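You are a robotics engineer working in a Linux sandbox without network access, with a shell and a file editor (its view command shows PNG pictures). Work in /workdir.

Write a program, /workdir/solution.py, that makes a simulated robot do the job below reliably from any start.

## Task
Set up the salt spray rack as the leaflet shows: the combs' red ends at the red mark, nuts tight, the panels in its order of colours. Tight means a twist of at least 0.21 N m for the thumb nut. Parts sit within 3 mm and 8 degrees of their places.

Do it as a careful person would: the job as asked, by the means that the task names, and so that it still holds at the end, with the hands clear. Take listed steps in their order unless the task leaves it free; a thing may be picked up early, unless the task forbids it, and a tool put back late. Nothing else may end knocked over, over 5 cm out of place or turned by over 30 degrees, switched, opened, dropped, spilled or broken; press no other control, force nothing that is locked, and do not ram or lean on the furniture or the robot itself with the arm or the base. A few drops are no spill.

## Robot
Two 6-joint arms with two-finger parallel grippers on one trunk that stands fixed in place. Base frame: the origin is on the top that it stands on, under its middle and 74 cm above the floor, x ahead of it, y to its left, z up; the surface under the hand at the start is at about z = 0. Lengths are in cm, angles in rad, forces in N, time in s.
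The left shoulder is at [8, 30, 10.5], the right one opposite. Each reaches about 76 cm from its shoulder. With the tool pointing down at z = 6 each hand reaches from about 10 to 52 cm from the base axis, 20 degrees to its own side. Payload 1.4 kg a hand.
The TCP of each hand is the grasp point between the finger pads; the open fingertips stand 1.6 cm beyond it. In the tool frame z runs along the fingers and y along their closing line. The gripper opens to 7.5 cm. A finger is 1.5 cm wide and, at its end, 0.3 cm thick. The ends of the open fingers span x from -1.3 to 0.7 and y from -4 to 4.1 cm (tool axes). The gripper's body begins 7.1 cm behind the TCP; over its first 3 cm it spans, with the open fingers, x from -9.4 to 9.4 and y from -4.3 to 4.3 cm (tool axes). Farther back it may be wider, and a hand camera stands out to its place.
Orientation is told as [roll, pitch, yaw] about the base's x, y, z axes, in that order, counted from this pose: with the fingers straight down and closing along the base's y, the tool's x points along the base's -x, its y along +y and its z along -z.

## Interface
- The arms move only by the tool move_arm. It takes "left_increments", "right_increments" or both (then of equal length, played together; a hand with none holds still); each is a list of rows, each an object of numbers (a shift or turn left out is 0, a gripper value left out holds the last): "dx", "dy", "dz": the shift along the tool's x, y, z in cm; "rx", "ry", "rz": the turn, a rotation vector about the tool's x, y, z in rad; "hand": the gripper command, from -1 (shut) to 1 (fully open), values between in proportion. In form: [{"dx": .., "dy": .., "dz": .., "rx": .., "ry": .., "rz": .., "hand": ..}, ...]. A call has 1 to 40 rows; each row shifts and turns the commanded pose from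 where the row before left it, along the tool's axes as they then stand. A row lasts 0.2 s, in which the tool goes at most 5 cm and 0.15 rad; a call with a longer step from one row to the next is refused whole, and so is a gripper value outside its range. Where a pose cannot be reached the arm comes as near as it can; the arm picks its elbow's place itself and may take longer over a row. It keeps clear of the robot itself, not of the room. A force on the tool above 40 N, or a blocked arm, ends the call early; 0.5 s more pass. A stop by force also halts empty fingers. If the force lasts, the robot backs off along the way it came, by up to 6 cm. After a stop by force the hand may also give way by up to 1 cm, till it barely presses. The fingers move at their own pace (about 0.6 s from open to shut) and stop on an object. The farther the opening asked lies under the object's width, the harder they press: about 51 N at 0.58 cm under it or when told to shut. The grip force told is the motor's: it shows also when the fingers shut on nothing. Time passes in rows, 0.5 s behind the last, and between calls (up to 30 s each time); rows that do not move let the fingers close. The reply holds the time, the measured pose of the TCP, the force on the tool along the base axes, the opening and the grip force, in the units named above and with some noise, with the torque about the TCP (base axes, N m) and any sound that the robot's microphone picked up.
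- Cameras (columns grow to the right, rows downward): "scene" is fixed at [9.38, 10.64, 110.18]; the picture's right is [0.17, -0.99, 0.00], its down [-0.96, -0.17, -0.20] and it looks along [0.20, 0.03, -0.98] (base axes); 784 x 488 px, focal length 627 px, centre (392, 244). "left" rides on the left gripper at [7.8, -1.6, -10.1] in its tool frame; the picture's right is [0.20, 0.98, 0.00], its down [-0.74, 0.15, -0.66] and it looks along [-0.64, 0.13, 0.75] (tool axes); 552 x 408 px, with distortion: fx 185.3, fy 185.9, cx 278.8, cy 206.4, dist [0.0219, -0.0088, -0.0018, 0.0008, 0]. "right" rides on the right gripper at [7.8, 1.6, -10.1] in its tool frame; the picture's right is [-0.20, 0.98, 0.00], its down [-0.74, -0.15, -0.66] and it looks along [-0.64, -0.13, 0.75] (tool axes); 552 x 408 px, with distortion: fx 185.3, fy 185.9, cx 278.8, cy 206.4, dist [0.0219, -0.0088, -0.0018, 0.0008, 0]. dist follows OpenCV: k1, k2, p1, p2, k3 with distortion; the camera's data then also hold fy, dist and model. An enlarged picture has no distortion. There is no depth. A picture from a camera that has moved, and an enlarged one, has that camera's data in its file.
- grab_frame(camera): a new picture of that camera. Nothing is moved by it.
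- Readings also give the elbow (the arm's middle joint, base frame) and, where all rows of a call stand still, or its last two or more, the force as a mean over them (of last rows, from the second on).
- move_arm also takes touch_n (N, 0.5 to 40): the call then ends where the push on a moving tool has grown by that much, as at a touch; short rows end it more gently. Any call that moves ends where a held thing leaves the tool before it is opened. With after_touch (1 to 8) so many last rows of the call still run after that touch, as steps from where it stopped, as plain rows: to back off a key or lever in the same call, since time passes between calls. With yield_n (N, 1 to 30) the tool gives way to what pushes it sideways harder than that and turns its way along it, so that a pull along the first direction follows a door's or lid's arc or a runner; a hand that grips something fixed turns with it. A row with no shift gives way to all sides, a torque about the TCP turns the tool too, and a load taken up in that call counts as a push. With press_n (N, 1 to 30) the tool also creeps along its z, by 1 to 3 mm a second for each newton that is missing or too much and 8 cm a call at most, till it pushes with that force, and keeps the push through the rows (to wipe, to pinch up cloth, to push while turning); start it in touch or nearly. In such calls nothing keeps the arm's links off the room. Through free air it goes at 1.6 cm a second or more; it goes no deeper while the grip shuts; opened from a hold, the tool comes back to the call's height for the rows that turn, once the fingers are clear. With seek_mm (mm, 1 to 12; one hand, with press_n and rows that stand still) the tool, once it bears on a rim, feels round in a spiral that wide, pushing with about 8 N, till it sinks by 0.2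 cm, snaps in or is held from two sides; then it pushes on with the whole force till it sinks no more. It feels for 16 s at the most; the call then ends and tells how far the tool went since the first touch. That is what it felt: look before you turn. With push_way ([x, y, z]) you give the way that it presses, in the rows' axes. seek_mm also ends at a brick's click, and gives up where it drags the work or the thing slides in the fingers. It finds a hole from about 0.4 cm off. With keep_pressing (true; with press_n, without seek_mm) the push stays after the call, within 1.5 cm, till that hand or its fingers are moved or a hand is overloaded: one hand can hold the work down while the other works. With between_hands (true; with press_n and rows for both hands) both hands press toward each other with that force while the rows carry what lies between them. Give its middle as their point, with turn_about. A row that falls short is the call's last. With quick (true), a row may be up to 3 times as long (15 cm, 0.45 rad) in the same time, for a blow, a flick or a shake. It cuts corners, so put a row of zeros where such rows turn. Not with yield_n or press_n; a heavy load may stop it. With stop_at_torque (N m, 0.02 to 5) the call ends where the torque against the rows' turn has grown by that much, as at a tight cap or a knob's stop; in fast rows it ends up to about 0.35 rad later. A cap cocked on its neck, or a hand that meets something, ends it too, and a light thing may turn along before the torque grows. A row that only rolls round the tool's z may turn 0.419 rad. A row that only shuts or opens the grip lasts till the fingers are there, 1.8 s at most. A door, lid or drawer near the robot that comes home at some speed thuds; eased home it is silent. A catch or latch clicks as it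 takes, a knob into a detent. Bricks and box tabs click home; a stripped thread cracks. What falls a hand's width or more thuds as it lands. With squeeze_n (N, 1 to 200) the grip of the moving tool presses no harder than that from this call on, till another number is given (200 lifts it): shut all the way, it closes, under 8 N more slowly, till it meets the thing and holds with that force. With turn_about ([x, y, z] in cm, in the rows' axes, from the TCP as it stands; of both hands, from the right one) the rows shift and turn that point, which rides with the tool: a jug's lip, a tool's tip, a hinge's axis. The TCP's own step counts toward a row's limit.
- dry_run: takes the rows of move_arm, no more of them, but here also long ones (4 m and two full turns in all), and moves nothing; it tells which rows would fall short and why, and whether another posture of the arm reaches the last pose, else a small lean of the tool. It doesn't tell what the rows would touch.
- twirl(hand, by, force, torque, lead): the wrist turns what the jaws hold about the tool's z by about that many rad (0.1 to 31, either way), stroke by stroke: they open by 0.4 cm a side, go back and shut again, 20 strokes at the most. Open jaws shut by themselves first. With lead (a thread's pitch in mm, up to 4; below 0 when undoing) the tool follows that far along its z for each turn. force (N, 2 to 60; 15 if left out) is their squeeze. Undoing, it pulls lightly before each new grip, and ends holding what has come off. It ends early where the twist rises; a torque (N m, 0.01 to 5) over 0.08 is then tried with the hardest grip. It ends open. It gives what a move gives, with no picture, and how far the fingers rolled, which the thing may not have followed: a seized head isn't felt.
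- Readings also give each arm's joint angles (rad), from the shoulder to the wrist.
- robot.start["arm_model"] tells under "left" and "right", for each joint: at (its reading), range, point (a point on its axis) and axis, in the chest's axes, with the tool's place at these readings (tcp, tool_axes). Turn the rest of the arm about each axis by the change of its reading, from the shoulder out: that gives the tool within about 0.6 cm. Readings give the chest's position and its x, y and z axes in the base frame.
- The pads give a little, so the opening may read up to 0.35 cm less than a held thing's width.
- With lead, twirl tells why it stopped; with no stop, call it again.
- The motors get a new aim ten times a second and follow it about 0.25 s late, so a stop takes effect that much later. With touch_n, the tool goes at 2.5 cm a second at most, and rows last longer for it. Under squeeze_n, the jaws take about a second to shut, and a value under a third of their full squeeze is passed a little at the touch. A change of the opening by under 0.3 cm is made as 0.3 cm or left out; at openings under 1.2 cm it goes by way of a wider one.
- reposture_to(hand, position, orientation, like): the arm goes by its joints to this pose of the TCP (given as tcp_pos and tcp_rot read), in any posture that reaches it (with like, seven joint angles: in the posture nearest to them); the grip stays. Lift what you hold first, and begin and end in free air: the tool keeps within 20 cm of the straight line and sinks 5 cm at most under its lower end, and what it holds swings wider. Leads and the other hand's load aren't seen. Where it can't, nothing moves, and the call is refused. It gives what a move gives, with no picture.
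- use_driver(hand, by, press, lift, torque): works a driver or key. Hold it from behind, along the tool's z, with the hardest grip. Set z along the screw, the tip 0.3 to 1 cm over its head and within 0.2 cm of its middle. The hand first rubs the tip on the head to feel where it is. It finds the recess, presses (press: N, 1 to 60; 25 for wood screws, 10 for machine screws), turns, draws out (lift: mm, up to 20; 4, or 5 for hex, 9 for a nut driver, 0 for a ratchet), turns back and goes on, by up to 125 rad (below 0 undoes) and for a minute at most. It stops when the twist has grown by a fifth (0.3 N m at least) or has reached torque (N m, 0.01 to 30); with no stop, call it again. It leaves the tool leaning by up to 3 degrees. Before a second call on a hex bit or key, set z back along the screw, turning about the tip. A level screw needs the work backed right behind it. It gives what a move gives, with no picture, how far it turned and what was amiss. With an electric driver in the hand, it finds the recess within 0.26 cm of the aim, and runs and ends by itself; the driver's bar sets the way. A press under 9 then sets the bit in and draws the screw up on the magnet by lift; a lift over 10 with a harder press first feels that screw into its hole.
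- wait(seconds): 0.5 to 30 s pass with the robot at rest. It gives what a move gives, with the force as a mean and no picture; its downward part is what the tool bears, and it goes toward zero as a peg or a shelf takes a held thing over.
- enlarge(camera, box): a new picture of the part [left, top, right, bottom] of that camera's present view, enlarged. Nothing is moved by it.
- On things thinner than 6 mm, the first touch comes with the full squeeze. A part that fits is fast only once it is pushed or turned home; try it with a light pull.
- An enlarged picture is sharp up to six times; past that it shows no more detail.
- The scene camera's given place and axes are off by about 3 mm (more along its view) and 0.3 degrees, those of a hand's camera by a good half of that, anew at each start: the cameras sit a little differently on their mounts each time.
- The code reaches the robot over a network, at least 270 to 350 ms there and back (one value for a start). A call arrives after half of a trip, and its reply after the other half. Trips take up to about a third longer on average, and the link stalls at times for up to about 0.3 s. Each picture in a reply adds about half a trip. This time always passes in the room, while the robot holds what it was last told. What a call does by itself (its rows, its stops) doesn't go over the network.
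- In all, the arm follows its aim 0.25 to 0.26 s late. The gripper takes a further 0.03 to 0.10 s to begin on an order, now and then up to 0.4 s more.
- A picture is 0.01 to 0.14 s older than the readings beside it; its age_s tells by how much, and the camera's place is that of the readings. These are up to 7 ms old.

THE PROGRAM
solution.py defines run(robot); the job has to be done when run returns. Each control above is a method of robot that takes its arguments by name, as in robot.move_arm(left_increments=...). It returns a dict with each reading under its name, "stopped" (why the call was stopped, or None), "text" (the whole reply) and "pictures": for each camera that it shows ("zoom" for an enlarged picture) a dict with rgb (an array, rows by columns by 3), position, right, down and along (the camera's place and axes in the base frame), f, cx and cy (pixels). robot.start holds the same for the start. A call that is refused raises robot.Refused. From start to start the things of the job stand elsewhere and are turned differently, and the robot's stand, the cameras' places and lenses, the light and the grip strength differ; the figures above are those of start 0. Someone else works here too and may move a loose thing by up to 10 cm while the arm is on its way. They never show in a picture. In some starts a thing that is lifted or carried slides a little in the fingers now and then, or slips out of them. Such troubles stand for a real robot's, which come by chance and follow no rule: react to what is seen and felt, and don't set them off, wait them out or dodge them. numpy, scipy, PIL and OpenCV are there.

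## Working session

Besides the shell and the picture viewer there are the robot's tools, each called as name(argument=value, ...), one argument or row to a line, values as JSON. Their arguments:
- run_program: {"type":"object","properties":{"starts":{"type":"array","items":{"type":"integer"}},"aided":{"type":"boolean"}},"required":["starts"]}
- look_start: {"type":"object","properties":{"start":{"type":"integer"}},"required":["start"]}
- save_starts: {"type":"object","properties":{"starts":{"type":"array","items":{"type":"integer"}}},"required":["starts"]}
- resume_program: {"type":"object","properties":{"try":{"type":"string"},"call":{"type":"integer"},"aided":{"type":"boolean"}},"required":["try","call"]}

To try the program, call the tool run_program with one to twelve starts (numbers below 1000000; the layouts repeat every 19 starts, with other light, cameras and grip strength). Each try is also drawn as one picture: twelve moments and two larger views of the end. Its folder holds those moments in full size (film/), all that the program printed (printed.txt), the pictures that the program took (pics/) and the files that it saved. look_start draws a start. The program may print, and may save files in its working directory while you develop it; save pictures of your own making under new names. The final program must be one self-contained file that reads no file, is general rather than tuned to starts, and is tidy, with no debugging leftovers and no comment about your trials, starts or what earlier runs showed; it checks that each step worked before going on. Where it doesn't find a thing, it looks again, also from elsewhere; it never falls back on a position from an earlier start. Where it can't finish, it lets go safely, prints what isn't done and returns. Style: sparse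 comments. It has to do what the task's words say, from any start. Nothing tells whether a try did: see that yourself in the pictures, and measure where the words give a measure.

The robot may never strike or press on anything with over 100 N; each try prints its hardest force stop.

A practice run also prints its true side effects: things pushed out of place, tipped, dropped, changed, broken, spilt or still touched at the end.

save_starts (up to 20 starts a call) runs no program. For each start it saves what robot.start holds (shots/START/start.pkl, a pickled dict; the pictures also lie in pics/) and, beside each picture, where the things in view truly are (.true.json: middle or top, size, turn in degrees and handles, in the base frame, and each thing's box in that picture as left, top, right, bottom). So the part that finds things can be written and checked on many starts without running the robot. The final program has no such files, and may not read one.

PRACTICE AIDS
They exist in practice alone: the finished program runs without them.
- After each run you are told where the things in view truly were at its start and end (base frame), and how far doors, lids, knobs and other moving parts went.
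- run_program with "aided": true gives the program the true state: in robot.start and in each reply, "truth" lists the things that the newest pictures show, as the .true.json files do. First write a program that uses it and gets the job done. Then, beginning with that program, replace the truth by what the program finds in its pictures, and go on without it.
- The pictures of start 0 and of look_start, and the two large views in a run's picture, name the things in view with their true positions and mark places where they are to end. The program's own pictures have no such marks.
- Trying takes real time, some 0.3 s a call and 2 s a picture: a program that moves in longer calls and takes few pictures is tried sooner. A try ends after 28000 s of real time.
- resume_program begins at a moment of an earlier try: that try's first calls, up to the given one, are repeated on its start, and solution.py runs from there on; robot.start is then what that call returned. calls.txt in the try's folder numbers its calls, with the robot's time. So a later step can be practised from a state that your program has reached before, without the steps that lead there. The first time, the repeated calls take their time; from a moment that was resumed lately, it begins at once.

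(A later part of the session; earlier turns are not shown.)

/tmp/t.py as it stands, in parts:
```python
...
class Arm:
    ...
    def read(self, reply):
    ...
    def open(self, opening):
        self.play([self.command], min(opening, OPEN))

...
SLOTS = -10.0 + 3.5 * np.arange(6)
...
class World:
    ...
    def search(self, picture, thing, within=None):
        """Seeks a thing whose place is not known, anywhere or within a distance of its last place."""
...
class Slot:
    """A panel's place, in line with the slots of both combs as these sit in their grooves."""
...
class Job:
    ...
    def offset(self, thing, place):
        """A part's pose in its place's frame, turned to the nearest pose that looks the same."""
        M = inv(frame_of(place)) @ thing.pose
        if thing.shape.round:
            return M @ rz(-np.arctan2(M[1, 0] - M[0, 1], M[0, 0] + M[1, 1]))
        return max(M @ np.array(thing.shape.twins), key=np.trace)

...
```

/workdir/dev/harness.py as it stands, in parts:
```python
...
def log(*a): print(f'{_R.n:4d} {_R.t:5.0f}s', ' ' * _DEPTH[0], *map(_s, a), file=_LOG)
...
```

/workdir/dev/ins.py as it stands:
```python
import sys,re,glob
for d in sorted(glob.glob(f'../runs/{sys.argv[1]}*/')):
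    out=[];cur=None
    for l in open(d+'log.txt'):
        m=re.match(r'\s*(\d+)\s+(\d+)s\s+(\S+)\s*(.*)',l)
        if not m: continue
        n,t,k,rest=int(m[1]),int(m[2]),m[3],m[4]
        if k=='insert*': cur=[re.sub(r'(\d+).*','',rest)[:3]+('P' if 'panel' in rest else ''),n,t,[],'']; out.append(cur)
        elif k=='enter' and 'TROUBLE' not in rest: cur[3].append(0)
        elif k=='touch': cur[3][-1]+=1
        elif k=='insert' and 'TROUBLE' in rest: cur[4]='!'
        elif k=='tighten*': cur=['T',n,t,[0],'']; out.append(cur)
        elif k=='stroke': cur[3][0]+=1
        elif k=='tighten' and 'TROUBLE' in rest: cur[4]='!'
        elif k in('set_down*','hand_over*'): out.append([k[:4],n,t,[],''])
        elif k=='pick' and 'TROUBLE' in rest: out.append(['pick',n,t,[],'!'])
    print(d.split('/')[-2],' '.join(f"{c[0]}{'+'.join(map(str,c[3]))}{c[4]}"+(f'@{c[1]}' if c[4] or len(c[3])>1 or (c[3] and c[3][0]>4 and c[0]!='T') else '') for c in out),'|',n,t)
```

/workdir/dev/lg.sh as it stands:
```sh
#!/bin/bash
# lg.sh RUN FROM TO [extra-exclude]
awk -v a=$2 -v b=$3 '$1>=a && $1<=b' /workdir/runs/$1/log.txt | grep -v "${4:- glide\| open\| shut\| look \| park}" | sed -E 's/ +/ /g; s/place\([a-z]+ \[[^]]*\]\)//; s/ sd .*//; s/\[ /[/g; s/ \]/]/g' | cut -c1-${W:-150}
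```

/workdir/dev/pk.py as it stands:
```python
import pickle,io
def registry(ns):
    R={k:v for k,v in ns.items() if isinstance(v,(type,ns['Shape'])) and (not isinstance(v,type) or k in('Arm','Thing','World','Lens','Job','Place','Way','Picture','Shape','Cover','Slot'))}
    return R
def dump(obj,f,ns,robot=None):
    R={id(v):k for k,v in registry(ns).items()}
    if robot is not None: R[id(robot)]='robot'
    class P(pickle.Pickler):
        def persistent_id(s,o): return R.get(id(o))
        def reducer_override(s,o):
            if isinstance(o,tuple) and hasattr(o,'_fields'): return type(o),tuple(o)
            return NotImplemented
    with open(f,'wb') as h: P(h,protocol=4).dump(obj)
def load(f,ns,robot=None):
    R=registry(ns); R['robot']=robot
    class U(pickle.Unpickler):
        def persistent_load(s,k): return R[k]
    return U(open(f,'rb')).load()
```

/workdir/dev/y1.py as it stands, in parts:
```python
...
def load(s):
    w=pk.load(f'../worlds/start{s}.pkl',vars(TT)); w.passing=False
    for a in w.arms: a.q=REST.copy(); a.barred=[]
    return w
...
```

```bash
cd /workdir/dev; python ins.py 044 | cut -c1-300; W=170 ./lg.sh 044_start41 690 735 'park' | head -50
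```

```text
044_start30 com1 com1 bar1 pick!@176 pick!@278 set_ bar1 nut1 T12 pick!@566 nut1 T10 greP1 blaP1 bluP1 bluP1 golP1 golP1 silP1 redP2 redP1 cyl1 cyl1 fun1 fun1 silP1 greP1 | 1405 2181
044_start33 com1 pick!@91 pick!@118 hand com1 pick!@208 bar1 set_ bar1 nut12!@337 nut1 T18 set_ nut4 T11 greP1 blaP1 bluP1 golP1 redP1 silP1 cyl3 cyl12!@1263 cyl11@1425 fun1 fun2 greP1 bluP1 | 1812 2742
044_start34 com1 set_ com2 bar1 | 214 330
044_start37 com3 com1 bar1 bar1!@218 nut1 T10 nut1 T10 greP1 blaP1 bluP1 golP1 redP1 silP1 cyl5@850 cyl1 fun1 fun1 | 1050 1682
044_start38 com1 com1 bar1 bar1 bar2 nut1 T15 nut1 T11 greP1 blaP1 bluP1 golP1 redP1 silP1 cyl2 cyl1 fun1 pick!@1099 fun1 | 1148 1831
044_start39 com1 com1 set_ bar1 bar2 set_ nut1 T16 nut1 T10 greP1 blaP1 bluP1 golP1 redP1 silP1 cyl1 cyl2 fun1 fun1 | 1125 1934
044_start41 com1 com1 bar1 bar1 set_ nut2 T9 nut6@448 T10 pick!@696 greP!@697 greP!@705 greP!@710 greP!@716 greP!@722 greP!@727 greP!@733 greP!@739 greP!@744 greP!@750 | 755 1216
044_start44 com1 com1 bar1 bar1 nut1 T16 nut1 T10 greP1 blaP1 bluP1 golP1 redP!@754 | 758 1352
044_start46 com1 com1 pick!@172 bar3 bar1 bar1 bar1 nut1 T13 nut1 T22 blaP1 blaP1 golP1 silP2 redP!@917 redP!@920 redP3 redP1 bluP1 bluP1 greP2 greP1 greP1 cyl7@1293 cyl1 fun4 fun1 redP1 silP1 | 1639 2781
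044_start48 com2 com1 bar1 bar1 nut2 T11 nut1 T10 blaP1 blaP1 golP1 silP1 greP1 greP1 redP1 redP1 bluP1 bluP1 cyl1 cyl1 fun1 fun1 blaP1 redP1 | 1354 2228
044_start50 com1 com1 bar2 bar1 nut2 T11 nut1 T18 greP1 greP1 blaP1 bluP1 golP1 silP1 redP7@952 redP1 cyl1 cyl5@1109 fun1 fun1 blaP1 | 1301 2052
044_start51 com1 com1 bar1 bar1 nut1 T10 nut1 T10 golP1 golP1 silP1 redP1 redP1 blaP2 blaP1 bluP1 bluP1 greP1 greP1 cyl1 cyl7@1148 fun1 fun1 | 1320 2069
 691 1146s settle 1.64
 692 1147s shut 200 -> 0.14
 694 1150s glide left [24.03 46.09 13.42] [77. -16. 37. -23. -33. 80.]
 694 1150s check_hold left
 694 1150s find_again left green panel16
 696 1150s check_hold TROUBLE the green panel is not seen in the hand
 696 1150s pick TROUBLE the green panel is not seen in the hand
 696 1150s recover
 697 1152s plan green panel16 [1.80 way(0.0 left f116 t0 o0.0) [[0. 0. 0.]]]
 697 1152s insert* green panel16  [0. 0. 0.]
 697 1152s bring left green panel16  [0. 0. 0.]
 701 1168s travel left [22.26 -1.72 13.74] [-87. 22. -3. -8. 33. -106.]
 702 1168s look left {base1:True block2:True cylinder5:True comb7:True comb8:True nut9:True nut10:True bar11:True bar12:True blue panel15:True silver panel17:True black p
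 702 1168s check_hold left
 702 1168s find_again left green panel16
 704 1168s check_hold TROUBLE the green panel is not seen in the hand
 704 1168s bring TROUBLE the green panel is not seen in the hand
 704 1168s insert TROUBLE the green panel is not seen in the hand
 704 1168s recover
 705 1172s plan green panel16 [1.73 way(0.0 left f116 t0 o0.0) [[0. 0. 0.]]]
 705 1172s insert* green panel16  [0. 0. 0.]
 705 1172s bring left green panel16  [0. 0. 0.]
 706 1173s travel left [22.16 -1.83 13.69] [-87. 22. -3. -8. 33. -106.]
 707 1173s look left {base1:True block2:True cylinder5:True comb7:True comb8:True nut9:True nut10:True bar11:True bar12:True blue panel15:True silver panel17:True black p
 707 1173s check_hold left
 707 1173s find_again left green panel16
 709 1173s check_hold TROUBLE the green panel is not seen in the hand
 709 1173s bring TROUBLE the green panel is not seen in the hand
 709 1173s insert TROUBLE the green panel is not seen in the hand
 709 1173s recover
 710 1176s insert* green panel16  [0. 0. 0.]
 710 1176s bring left green panel16  [0. 0. 0.]
 712 1179s travel left [22.48 1.11 14.93] [-86. 15. 3. -8. 34. -106.]
 713 1179s look left {base1:True block2:True cylinder5:True comb7:True comb8:True nut9:True nut10:True bar11:True bar12:True red panel14:True blue panel15:True silver pan
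 713 1179s check_hold left
 713 1179s find_again left green panel16
 715 1179s check_hold TROUBLE the green panel is not seen in the hand
 715 1179s bring TROUBLE the green panel is not seen in the hand
 715 1179s insert TROUBLE the green panel is not seen in the hand
 715 1179s recover
 716 1182s plan green panel16 [2.74 way(0.0 left f116 t0 o0.0) [[0. 0. 0.]]]
 716 1182s insert* green panel16  [0. 0. 0.]
 716 1182s bring left green panel16  [0. 0. 0.]
 718 1184s travel left [22.24 -1.89 14.1] [-86. 22. -3. -8. 34. -106.]
 719 1184s look left {base1:True block2:True cylinder5:True comb7:True comb8:True nut9:True nut10:True bar11:True bar12:True blue panel15:True silver panel17:True black p
 719 1184s check_hold left
 719 1184s find_again left green panel16
 721 1184s check_hold TROUBLE the green panel is not seen in the hand
 721 1184s bring TROUBLE the green panel is not seen in the hand
 721 1184s insert TROUBLE the green panel is not seen in the hand
```

```bash
cd /workdir/dev; export OMP_NUM_THREADS=1 OPENBLAS_NUM_THREADS=1; python lk.py 044_start41 695b 696b 702b 703b; cat y8.py
```

```text
from lk import *
ims=[]
for a in sys.argv[1:]:
    run,n,i=a.split(':'); j,p=picture(run,int(n)); w=j.world; t=w.things[int(i)]
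    w.bearings(p); w.observe(p,w.base)
    M,H=w.relative(t,p.eye); C=2*H@w.P@H.T+spread(0.03,0.1); cover=w.cover(p.eye,[t]); slack=w.slack(t)
    fits=[Fit(p,t.shape,M,C+k*k*slack,cover,c) for k,c in ((0,0),(1,0),(3,0),(3,4),(8,0))]
    for f in fits:
        T=inv(w.base.pose)@p.eye.pose@f.M; print(n,f.points,round(f.quality,2),round(f.contrast,2),T[:3,3],T[:2,2]/DEG)
    ims+=[fitview(p,fits[0],2),fitview(p,max(fits,key=lambda f:f.quality),2)]
tile(ims,4)
```

View /workdir/view/s.png

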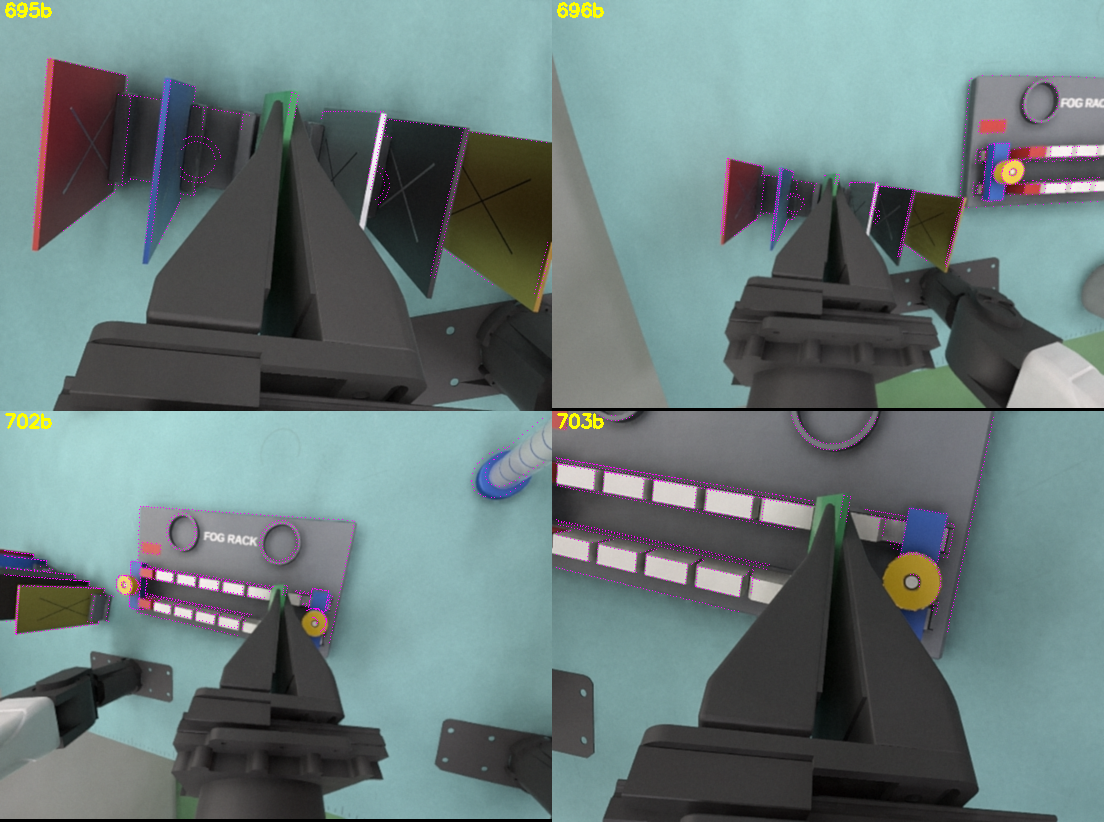

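```bash
cd /workdir/dev; export OMP_NUM_THREADS=1 OPENBLAS_NUM_THREADS=1; ls ../runs/044_start30; cat > tr.py <<'E'
# truth: bars a,b ; combs a,b ; panels silver red gold blue black green
import numpy as np
T={
30:([20.7,-5.7,25.4,-32.9],[20.9,-19.6,25.3,-18.9],[21.6,-11.2,22.4,-14.7,22.9,-18.1,23.4,-21.6,24.2,-25.0,24.6,-28.5],[33.0,-25.1,30.4,-10.4]),
33:([27.0,35.5,27.4,8.0],[29.4,21.9,25.0,21.8],[26.9,29.9,27.0,26.4,27.1,22.9,27.6,19.4,27.3,15.9,27.3,12.4],[36.1,14.3,35.8,29.4]),
37:([26.1,40.3,27.3,12.6],[28.9,26.6,24.5,26.4],[26.2,34.6,26.4,31.1,26.9,27.6,26.7,24.1,27.0,20.6,27.3,17.1],[35.7,19.4,35.2,34.2]),
38:([25.3,32.2,22.7,4.7],[26.2,18.3,21.9,18.7],[25.0,26.6,24.3,23.1,24.1,19.6,23.9,16.1,23.7,12.6,23.1,9.2],[33.5,25.1,32.1,10.2]),
39:([26.9,25.4,27.9,-2.1],[29.7,11.7,25.3,11.6],[27.1,19.8,27.3,16.3,27.5,12.8,27.5,9.3,27.7,5.8,27.7,2.3],[36.1,19.4,36.5,4.5]),
46:([25.8,-6.4,18.2,-33.0],[19.9,-19.1,24.1,-20.3],[24.2,-11.9,23.2,-15.2,22.2,-18.6,21.3,-22.0,20.3,-25.3,19.4,-28.7],[32.5,-14.9,28.4,-29.3]),
48:([27.3,3.2,26.9,-24.4],[24.9,-10.6,29.3,-10.7],[27.2,-2.6,27.3,-6.1,27.2,-9.6,27.0,-13.1,27.0,-16.6,26.9,-20.1],[35.9,-3.3,35.8,-18.3]),
50:([24.9,44.6,23.7,17.0],[22.0,30.9,26.4,30.7],[24.5,38.9,24.4,35.4,24.3,31.9,24.1,28.4,24.0,24.9,23.9,21.4],[32.6,22.9,33.4,37.9]),
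51:([27.9,-6.4,28.9,-33.9],[26.3,-20.2,30.7,-20.1],[28.3,-12.1,28.2,-15.6,28.3,-19.1,28.5,-22.6,28.6,-26.1,28.8,-29.6],[37.6,-27.3,37.1,-12.3])}
def lateral(s):
    b,c,p,_=[np.reshape(v,(-1,2)) for v in T[s]]
    ex=(b[1]-b[0])/np.linalg.norm(b[1]-b[0]); ey=np.array([-ex[1],ex[0]]); o=(b.mean(0)+c.mean(0))/2
    return (p-o)@ey
if __name__=='__main__':
    import re
    for s in T:
        L=open(f'../runs/044_start{s}/log.txt').read().split('\n'); print(s)
        cur=None; rec={}
        for i,l in enumerate(L):
            m=re.search(r'(line_up|leave) \w+ (\w+) panel',l)
            if m: cur=m[2]; rec.setdefault(cur,[]).append(m[1][:2]+('@'+l.split()[0] if m[1]=='line_up' else ''))
            if re.search(r'deliver\*|pick\*|inspect\*',l): cur=None
            m=re.search(r'= watch (\w+) \[\s*(\S+)\s+(\S+)\s+(\S+?)\s*\]',l)
            if m and cur: rec[cur].append(m[3]+('' if m[1]=='True' else '?'))
        for c,t in zip('silver red gold blue black green'.split(),lateral(s)): print('   %-6s true %5.2f '%(c,t),' '.join(rec.get(c,[])))
E
python tr.py
```

```text
calls.txt
film
film.png
log.txt
pics
printed.txt
solution.py
st
30
   silver true -0.08  li@1031 -0.15 -0. le -0.18 li@1327 -0.03 le -0.06
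   red    true  0.11  li@1081 -0.12 0.01 le 0.16 li@1124 0.05 le -0.01
   gold   true  0.03  li@955 -0.02 le 0.24 li@992 0. le -0.04
   blue   true -0.08  li@860 -0.21 0.02 le -0.24 li@906 -0.09 0.03 le -0.16
   black  true  0.13  li@804 -0.14 -0. le -0.04
   green  true -0.07  li@759 -0.29 -0.03 le -0.19 li@1379 -0.12 0. le -0.17
33
   silver true -0.18  li@1175 -0.17 -0.02 le -0.15
   red    true -0.13  li@1126 -0.17 -0. le -0.13
   gold   true -0.08  li@1083 -0.24 0.09 0.05 le -0.05
   blue   true  0.37  li@1037 -0.3 0.12 -0.03 le -0.13 li@1784 0.25 -0.03 le 0.08
   black  true  0.01  li@987 -0.11 0.1 0.06 le 0.07
   green  true -0.04  li@935 -0.21 0.16 0. le -0.08 li@1710 0.31 -0.19 -0.03 le 0.02
37
   silver true -0.15  li@829 0. le -0.12
   red    true -0.10  li@785 -0.03 le -0.1
   gold   true  0.25  li@742 -0.17 0.03 le 0.07
   blue   true -0.10  li@695 -0.04 le -0.11
   black  true  0.05  li@652 0.03 le -0.01
   green  true  0.19  li@611 -0.25 0. le 0.18
38
   silver true  0.21  li@931 0.05 le 0.01
   red    true -0.16  li@888 0.09 -0.05 le -0.18
   gold   true -0.03  li@844 0.17 0.02 le -0.1
   blue   true  0.10  li@805 0.08 0.08 le 0.
   black  true  0.23  li@761 -0.1 0.02 le 0.07
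   green  true -0.05  li@711 -0.11 0.11 -0.01 le -0.08
39
   silver true -0.05  li@910 -0.01 le -0.09
   red    true  0.02  li@872 0.04 le -0.08
   gold   true  0.09  li@830 0.02 le 0.04
   blue   true -0.04  li@786 0.12 0. le -0.03
   black  true  0.04  li@741 -0.06 le 0.04
   green  true -0.09  li@698 -0.1 0.04 le -0.03
46
   silver true -0.03  li@890 -0.15 0.01 le 0.14 li@1620 -0.02 le 0.01
   red    true -0.08  li@958 -0.34 0. le -0.04 li@1009 -0.14 -0.07 le 0.08 li@1577 0.2 -0.06 le -0.09
   gold   true -0.11  li@840 -0.03 le -0.18
   blue   true -0.04  li@1050 -0.15 -0.15 -0.14 -0.09 le 0.18 li@1110 0.03 le -0.17
   black  true -0.10  li@763 -0.03 le -0.21 li@802 -0.04 le -0.19
   green  true -0.03  li@1168 -0.17 -0. le 0.1 li@1216 0.33 0.06 le -0.23 li@1263 -0.16 -0. le -0.16
48
   silver true -0.02  li@742 -0.11 -0.16 -0.16 -0.09 le -0.06
   red    true  0.13  li@902 -0.2 0.18 0.1 le 0.28 li@962 0.15 -0.12 0.03 le -0.19 li@1335 -0.01 le 0.02
   gold   true  0.09  li@691 0.33 0.06 le 0.03
   blue   true -0.06  li@1009 -0.16 -0.11 -0.03 le -0.01 li@1057 0.13 -0. le -0.14
   black  true -0.01  li@598 0.18 0.02 le -0.28 li@646 0.49 -0.07 le -0.21 li@1288 -0.02 le -0.13
   green  true -0.06  li@803 -0.25 -0.17 -0.05 le -0.04 li@858 0.19 -0.01 le -0.11
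50
   silver true -0.10  li@927 -0.01 le -0.11
   red    true -0.05  li@1011 -0.23 -0.04 le -0.05 li@1054 -0.04 le -0.14
   gold   true  0.00  li@882 0.02 le -0.02
   blue   true -0.05  li@834 -0.14 -0.01 le -0.09
   black  true  0.01  li@794 -0.16 0.05 le -0.18 li@1280 -0.04 le -0.
   green  true  0.06  li@704 -0.05 le -0.24 li@746 0.06 le 0.07
51
   silver true  0.14  li@684 0.09 -0.12 0.01 le 0.04
   red    true -0.08  li@741 -0.15 -0. le 0.04 li@786 0.08 -0.04 le -0.19
   gold   true -0.11  li@587 -0.07 -0.05 le -0.59 li@628 -0.12 0.17 -0.12 0.12 le -0.13
   blue   true -0.04  li@933 -0.21 -0.22 -0.16 -0.08 le 0.05 li@997 0.1 -0.02 le -0.13
   black  true -0.07  li@840 -0.21 -0.06 le 0.05 li@889 -0.03 le -0.16
   green  true  0.01  li@1037 -0.16 -0.15 -0. le 0.17 li@1090 0.08 -0.01 le -0.13
```

```bash
cd /workdir/dev; export OMP_NUM_THREADS=1 OPENBLAS_NUM_THREADS=1; W=130 ./lg.sh 044_start33 1660 1815 'park\|look l\|look r\|settle' | cut -c1-130 | head -90; cat > y10.py <<'E'
from lk import *
import tr
for s in tr.T:
    run=f'044_start{s}'
    f=max(glob.glob(f'../runs/{run}/st/job*.pkl'),key=lambda f:int(f.split('job')[-1][:-4])); j=pk.load(f,vars(TT))
    e=np.array([j.offset(p,Slot(j.world,x))[1,3] for p,x in zip(j.order,SLOTS)]); t=tr.lateral(s)
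    print(s,'true',t,'est-true',e-t)
E
python y10.py
```

```text
1661 2520s glide left [36.62 14.33 14.94] [-27. -8. 19. -47. -3. -0.]
1662 2522s glide left [36.85 14.24 14.88] [-27. -8. 19. -48. -3. 0.]
1663 2522s = watch True [0.03 0.23 0.22] [-1.46 1.27 -0.]
1663 2522s leave left funnel3 
1664 2523s let_go left funnel3
1665 2525s open 8.54 -> 7.50
1667 2527s glide left [35.28 15.09 17.77] [-27. -11. 15. -41. -3. -0.]
1668 2527s = watch True [0.05 0.15 0.05] [0.44 0.16 -0.]
1668 2527s inspect*
1668 2527s look_at [30.22 27.8 5.02] 12
1669 2529s open 7.50 -> 7.50
1671 2533s travel left [28.22 23.57 20.48] [-22. -29. 18. -23. 16. 39.]
1673 2533s look_at [30.34 15.8 4.99] 12
1674 2536s open 7.50 -> 7.50
1676 2539s travel left [33.49 11.97 21.66] [-35. -12. 8. -31. 14. 57.]
1678 2539s plan green panel16 [0.25 way(0.0 right f21 t1 o2.2) [[0. 0. 0.]]]
1678 2539s deliver* [green panel16] 
1678 2539s plan green panel16 [0.25 way(0.1 right f14 t0 o2.2) [[0. 0. 0.]]]
1678 2539s pick* green panel16 way(0.1 right f14 t0 o2.2)
1680 2545s travel left [24.16 29.8 23.54] [-0. -29. 9. -8. 0. 0.]
1680 2545s grasp green panel16 way(0.1 right f14 t0 o2.2)
1681 2548s open 2.20 -> 2.24
1683 2552s travel right [27.33 7.79 17.03] [52. 23. -20. -24. 9. -53.]
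1687 2558s glide right [26.98 10.06 12.52] [56. 24. -11. -35. 3. -56.]
1689 2560s glide right [27.26 10.67 11.21] [55. 26. -11. -37. 5. -55.]
1691 2563s shut 200 -> 0.16
1693 2566s glide right [27.21 8.94 13.49] [54. 24. -14. -30. 6. -53.]
1693 2566s check_hold right
1693 2566s find_again right green panel16
1694 2566s plan green panel16 [0.22 way(0.0 right f14 t0 o0.0) [[0. 0. 0.]]]
1694 2566s insert* green panel16  [0. 0. 0.]
1694 2566s bring right green panel16  [0. 0. 0.]
1696 2570s travel right [27.33 8.42 16.26] [54. 28. -26. -18. 4. -54.]
1698 2570s = watch True [0.99 0.04 5.93] [-0.37 -1.43 -0.39]
1700 2575s glide right [27.28 9.89 13.72] [56. 29. -22. -25. 3. -55.]
1700 2575s enter right green panel16  .
1701 2575s = watch True [0.22 0.03 3.02] [0.14 -0.62 0.06]
1705 2580s = watch True [-0.19 -0.02 2.8] [0. 0.05 0.07]
1707 2584s touch -0.59 [0.13 0.01 1.93] [-0.5 -0.77 -0.13] aim [0. 0.] [0.01 -0.05]
1707 2584s push_home right green panel16  .
1709 2587s glide right [27.41 10.79 11.78] [56. 30. -19. -29. 4. -55.]
1710 2588s glide right [27.52 10.95 11.21] [56. 30. -18. -31. 4. -55.]
1710 2588s line_up right green panel16  .
1711 2588s = watch True [0.03 0.31 0.33] [0.08 0.35 -0.15]
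1717 2597s = watch True [0.05 -0.19 0.32] [-0.18 -0.04 0.15]
1719 2599s = watch True [0.04 -0.03 0.35] [-0.2 0.19 -0.05]
1721 2603s leave right green panel16 
1722 2604s let_go right green panel16
1723 2605s open 3.06 -> 3.06
1725 2608s glide right [26.84 9.75 13.87] [55. 28. -21. -25. 4. -55.]
1726 2608s = watch True [-0.05 0.02 0.01] [-0.06 2.91 0.15]
1726 2608s plan blue panel15 [2.02 way(1.2 right f40 t0 o1.3) [[0. 0. 0.]]]
1726 2608s deliver* [blue panel15] 
1726 2608s inspect*
1726 2608s look_at [30.11 27.83 5.02] 12
1728 2614s travel right [23.93 -30.22 24.82] [-1. -29. 9. -8. -0. 1.]
1729 2614s open 7.50 -> 7.50
1731 2617s travel left [21.06 27.22 16.46] [-5. -39. 30. -15. 2. 26.]
1733 2617s look_at [30.36 15.79 4.98] 12
1734 2621s open 7.50 -> 7.50
1736 2628s travel left [23.67 17.26 17.69] [-66. -26. 26. -16. 18. -71.]
1738 2628s plan blue panel15 [1.78 way(1.3 right f10 t0 o1.3) [[0. 0. 0.]]]
1738 2628s deliver* [blue panel15] 
1738 2628s plan blue panel15 [1.78 way(1.2 right f38 t0 o1.3) [[0. 0. 0.]]]
1738 2628s pick* blue panel15 way(1.2 right f38 t0 o1.3)
1740 2637s travel left [23.98 29.69 23.37] [-0. -29. 9. -8. 0. 0.]
1740 2637s grasp blue panel15 way(1.2 right f38 t0 o1.3)
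1741 2638s open 1.30 -> 1.35
1743 2643s travel right [23.33 15.15 17.16] [69. 25. -21. -32. -15. -67.]
1747 2648s glide right [24.78 16.94 13.4] [68. 29. -20. -38. -14. -66.]
1754 2657s glide right [25.89 17.81 10.93] [67. 33. -19. -42. -14. -65.]
1760 2664s shut 200 -> 0.14
1762 2667s glide right [25.68 16.48 13.59] [67. 30. -22. -36. -14. -65.]
1762 2667s check_hold right
1762 2667s find_again right blue panel15
1763 2667s plan blue panel15 [0.74 way(0.0 right f38 t0 o0.0) [[0. 0. 0.]]]
1763 2667s insert* blue panel15  [0. 0. 0.]
1763 2667s bring right blue panel15  [0. 0. 0.]
1765 2671s travel right [26.03 15.55 16.52] [66. 33. -35. -23. -16. -64.]
1767 2671s = watch True [0.78 -0.64 5.91] [-1.01 -1.47 0.2]
1769 2677s glide right [26.21 16.75 13.6] [67. 34. -30. -30. -16. -65.]
1769 2677s enter right blue panel15  .
1770 2677s = watch True [0.43 -0.09 2.96] [-0.11 -0.54 -0.08]
1775 2685s = watch True [-0.24 -0.13 2.79] [0.17 0.45 0.09]
1782 2697s touch -0.20 [-0.01 -0.04 2.34] [0.14 0.09 0.1] aim [0. 0.] [0.01 -0.03]
1782 2697s push_home right blue panel15  .
1783 2699s glide right [26.34 17.67 12.32] [67. 35. -27. -34. -16. -65.]
1784 2701s glide right [26.43 18.04 11.35] [67. 36. -27. -36. -16. -65.]
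1784 2701s line_up right blue panel15  .
1785 2701s = watch True [-0.08 0.25 0.33] [0.19 0.39 0.06]
30 true [-0.08  0.11  0.03 -0.08  0.13 -0.07] est-true [ 0.05 -0.07 -0.04 -0.09 -0.08 -0.12]
33 true [-0.18 -0.13 -0.08  0.37  0.01 -0.04] est-true [-0.11 -0.19 -0.05 -0.11 -0.04 -0.08]
37 true [-0.15 -0.1   0.25 -0.1   0.05  0.19] est-true [ 0.   -0.02 -0.06 -0.03 -0.03 -0.06]
38 true [ 0.21 -0.16 -0.03  0.1   0.23 -0.05] est-true [-0.01  0.   -0.08 -0.2  -0.18 -0.08]
39 true [-0.05  0.02  0.09 -0.04  0.04 -0.09] est-true [-0.02 -0.07 -0.07 -0.04  0.    0.02]
46 true [-0.03 -0.08 -0.11 -0.04 -0.1  -0.03] est-true [ 0.07 -0.04 -0.04 -0.08 -0.05 -0.05]
48 true [-0.02  0.13  0.09 -0.06 -0.01 -0.06] est-true [-0.08 -0.12 -0.12 -0.13 -0.15 -0.14]
50 true [-0.1  -0.05  0.   -0.05  0.01  0.06] est-true [-0.03 -0.02 -0.04 -0.05  0.03  0.04]
51 true [ 0.14 -0.08 -0.11 -0.04 -0.07  0.01] est-true [-0.15 -0.11 -0.05 -0.06 -0.11 -0.07]
```

```bash
cd /workdir; wc -l src/*; ls dev | head -100; cat dev/build.sh; cat dev/cfg.py; cat dev/harness.py; ls runs | tail -20
```

```text
    96 src/p0_geom.py
   248 src/p1_arm.py
   303 src/p2_shapes.py
   284 src/p3_vision.py
   355 src/p4_world.py
   155 src/p5_plan.py
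   295 src/p6_grips.py
   696 src/p7_job.py
  2432 total
__pycache__
a1.py
a2.py
a3.py
a4.py
a5.py
a6.py
a7.py
a8.py
a9.py
b1.py
b2.py
build.sh
c1.py
cal.pkl
cfg.py
dims.py
dr1.py
dr2.py
dr3.py
dr4.py
dr5.py
dr6.py
ds.py
e1.py
e10.py
e11.py
e12.py
e13.py
e14.py
e15.py
e16.py
e17.py
e18.py
e19.py
e2.py
e20.py
e21.py
e22.py
e23.py
e24.py
e25.py
e26.py
e27.py
e28.py
e29.py
e3.py
e4.py
e5.py
e6.py
e7.py
e8.py
e9.py
ed.py
f1.py
fake.py
fin.py
fv.py
g1.py
g2.py
gn.py
gn2.py
gn3.py
gn4.py
harness.py
hist.py
ins.py
k.py
kin0.py
lg.sh
lk.py
m1.py
m2.py
m3.py
m4.py
mkworlds.py
mos.py
ortho.py
pk.py
qs.py
sheet.py
slide.py
src_copy.txt
t1.py
t10.py
t11.py
t12.py
t13.py
t14.py
t15.py
t16.py
t2.py
t3.py
t4.py
t5.py
t6.py
t7.py
t8.py
t9.py
top.py
#!/bin/bash
cd /workdir/src; cat p[0-9]_*.py > /tmp/t.py
cp /tmp/t.py /workdir/dev/src_copy.txt
if [ -n "$1" ]; then cat /tmp/t.py /workdir/dev/harness.py /workdir/dev/$1 > /workdir/solution.py; fi
STATE=None; LIMIT=10

# ======== development harness ========
import sys as _sys, time as _time, traceback as _tb, functools as _ft, os as _os, pickle as _pickle
_sys.path.insert(0, '/workdir/dev')
import pk as _pk
np.set_printoptions(precision=2, suppress=True, linewidth=200)
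_LOG = open('log.txt', 'a', buffering=1); _os.makedirs('st', exist_ok=True)
class _Proxy:
    def __init__(s, robot, n=0): s._r, s.n, s.t, s.start, s.Refused, s.job, s.truth, s.last = robot, n, robot.start.get('t', 0), robot.start, robot.Refused, None, None, None
    def __getattr__(s, name):
        f = getattr(s._r, name)
        def call(**k):
            if name in ('grab_frame', 'enlarge') and s.job is not None and DUMP_LOOKS:
                w = s.job.world; P = w.P; w.P = P.astype(np.float32); _pk.dump(s.job, f'st/look{s.n+1}.pkl', globals(), s); w.P = P
            s.n += 1
            try: r = f(**k)
            except s.Refused as e: log('REFUSED', name, e); raise
            s.t = r.get('t', s.t); s.last = r
            if r.get('truth'): s.truth = r['truth']
            if name == 'dry_run' and 'short' in r['text']: log('DRY', r['text'][:160])
            if name == 'reposture_to': log('resync', k['hand'])
            if r.get('stopped'): log('STOPPED', name, r['stopped'])
            for line in r['text'].split('\n'):
                if 'sound' in line or 'heard' in line or 'microphone' in line: log('SOUND', line[:200])
            return r
        return call
_R = None; _DEPTH = [0]; DUMP_LOOKS = True
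def _s(x):
    if isinstance(x, Thing): return f'{x}{_R.job.world.things.index(x)}' if x.shape else x.name
    if isinstance(x, Arm): return x.name
    if isinstance(x, Way): return f'way({x.cost:.1f} {x.arm.name} f{x.family} t{x.twin} o{x.opening:.1f})'
    if isinstance(x, (Place, Slot)): return f'place({x.parent} {x.pose[:3,3]})'
    if isinstance(x, Shape): return x.name
    if isinstance(x, dict): return '{' + ' '.join(f'{_s(k)}:{_s(v)}' for k, v in x.items() if v is not None) + '}'
    if isinstance(x, np.ndarray): return str(x) if x.size < 7 else (str(x[:3, 3]) if x.shape == (4, 4) else '.')
    if isinstance(x, (list, tuple)): return '[' + ' '.join(map(_s, x[:6])) + ']'
    if isinstance(x, float): return f'{x:.2f}'
    return '.' if callable(x) or isinstance(x, Picture) else str(x)
def log(*a): print(f'{_R.n:4d} {_R.t:5.0f}s', ' ' * _DEPTH[0], *map(_s, a), file=_LOG)
def trace(cls, names, before=True, after=None, save=False):
    for name in names.split():
        def wrap(f, name=name):
            @_ft.wraps(f)
            def g(self, *a, **k):
                if save: _pk.dump(_R.job, f'st/job{_R.n}.pkl', globals(), _R)
                if before: log(name + ('*' if save else ''), *a)
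                _DEPTH[0] += before
                try: r = f(self, *a, **k)
                except Trouble as e: _DEPTH[0] -= before; log(name, 'TROUBLE', e); raise
                _DEPTH[0] -= before
                if after: after(name, self, a, r)
                return r
            return g
        if hasattr(cls, name): setattr(cls, name, wrap(getattr(cls, name)))
def _off(name, job, a, r):
    arm, thing, place = a[:3]
    if thing.known:
        d = untwist(job.offset(thing, place)); M, H = job.world.relative(thing, place.parent); sd = np.sqrt(np.abs(np.diag(H @ job.world.P @ H.T)))
        log(' =', name, r, d[:3], d[3:] / DEG, 'sd', sd[:3], sd[3:] / DEG)
trace(Job, 'deliver survey colour_order inspect', save=True)
trace(Job, 'pick insert set_down hand_over screw tighten', save=True)
trace(Job, 'grasp check_hold let_go enter push_home draw_out bring leave recover look_at park line_up find_again seek_fallen')
trace(Job, 'watch', False, _off)
trace(Job, 'look', False, lambda n, j, a, r: log('look', a[0], 'zoom' if len(a) > 1 and a[1] is not None else '', r))
trace(Job, 'travel glide', False, lambda n, j, a, r: log(n, a[0], a[0].true_tool(), (a[0].q / DEG).round()))
def _h(n, j, a, r):
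    d = untwist(j.offset(a[0], a[1])); f = _sys._getframe(2)
    if f.f_code.co_name == 'enter' and 'if self.inside(' in _SRC[f.f_lineno - 1]: log(' touch %.2f' % (j.heights(a[0], a[1]).max() - a[1].depth), d[:3], d[3:] / DEG, 'aim', f.f_locals['aim'], f.f_locals['aimed'])
_SRC = open('/workdir/dev/src_copy.txt').read().split('\n')
trace(Job, 'inside', False, _h)
trace(Arm, 'wiggle')
trace(World, 'search_home', False, lambda n, w, a, r: r and log('found at home', a[1], a[1].pose))
trace(World, 'forget')
trace(Job, 'touching', False, lambda n, j, a, r: log(' seen', r))
trace(Job, 'twist_on', False, lambda n, j, a, r: log('stroke', a[2], r))
trace(Arm, 'settle', False, lambda n, arm, a, r: log(n, r))
trace(Arm, 'shut open', False, lambda n, arm, a, r: log(n, a[0], '->', arm.width))
trace(World, 'search', False, lambda n, w, a, r: r and log('found', a[1], a[1].pose))
trace(Planner, 'plan', False, lambda n, p, a, r: log('plan', p.thing, r))
def begin(robot, state=None):
    global _R
    _R = _Proxy(robot)
    if state:
        _R.n = int(state.split('/')[-1].replace('job', '').replace('look', '').split('.')[0]) - ('/look' in state); _R.job = _pk.load(state, globals(), _R)
        _R.job.world.P = _R.job.world.P.astype(float)
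        for o, d in [(t, dict(home=(None, None))) for t in _R.job.world.things] + [(_R.job, dict(turning=None)), (_R.job.world, dict(passing=False))] + [(a, dict(synced=True, barred=[], angles=robot.start[a.name + '_joint angles'])) for a in _R.job.arms]:
            for k, v in d.items(): o.__dict__.setdefault(k, v)
    else: _R.job = Job(_R)
    return _R.job
def save(name): _pk.dump(_R.job, name, globals(), _R)
037_start26
037_start36
038_start26
039_start26
040_start26
041_start36
042_start36
043_start36
044_start30
044_start33
044_start34
044_start37
044_start38
044_start39
044_start41
044_start44
044_start46
044_start48
044_start50
044_start51
```

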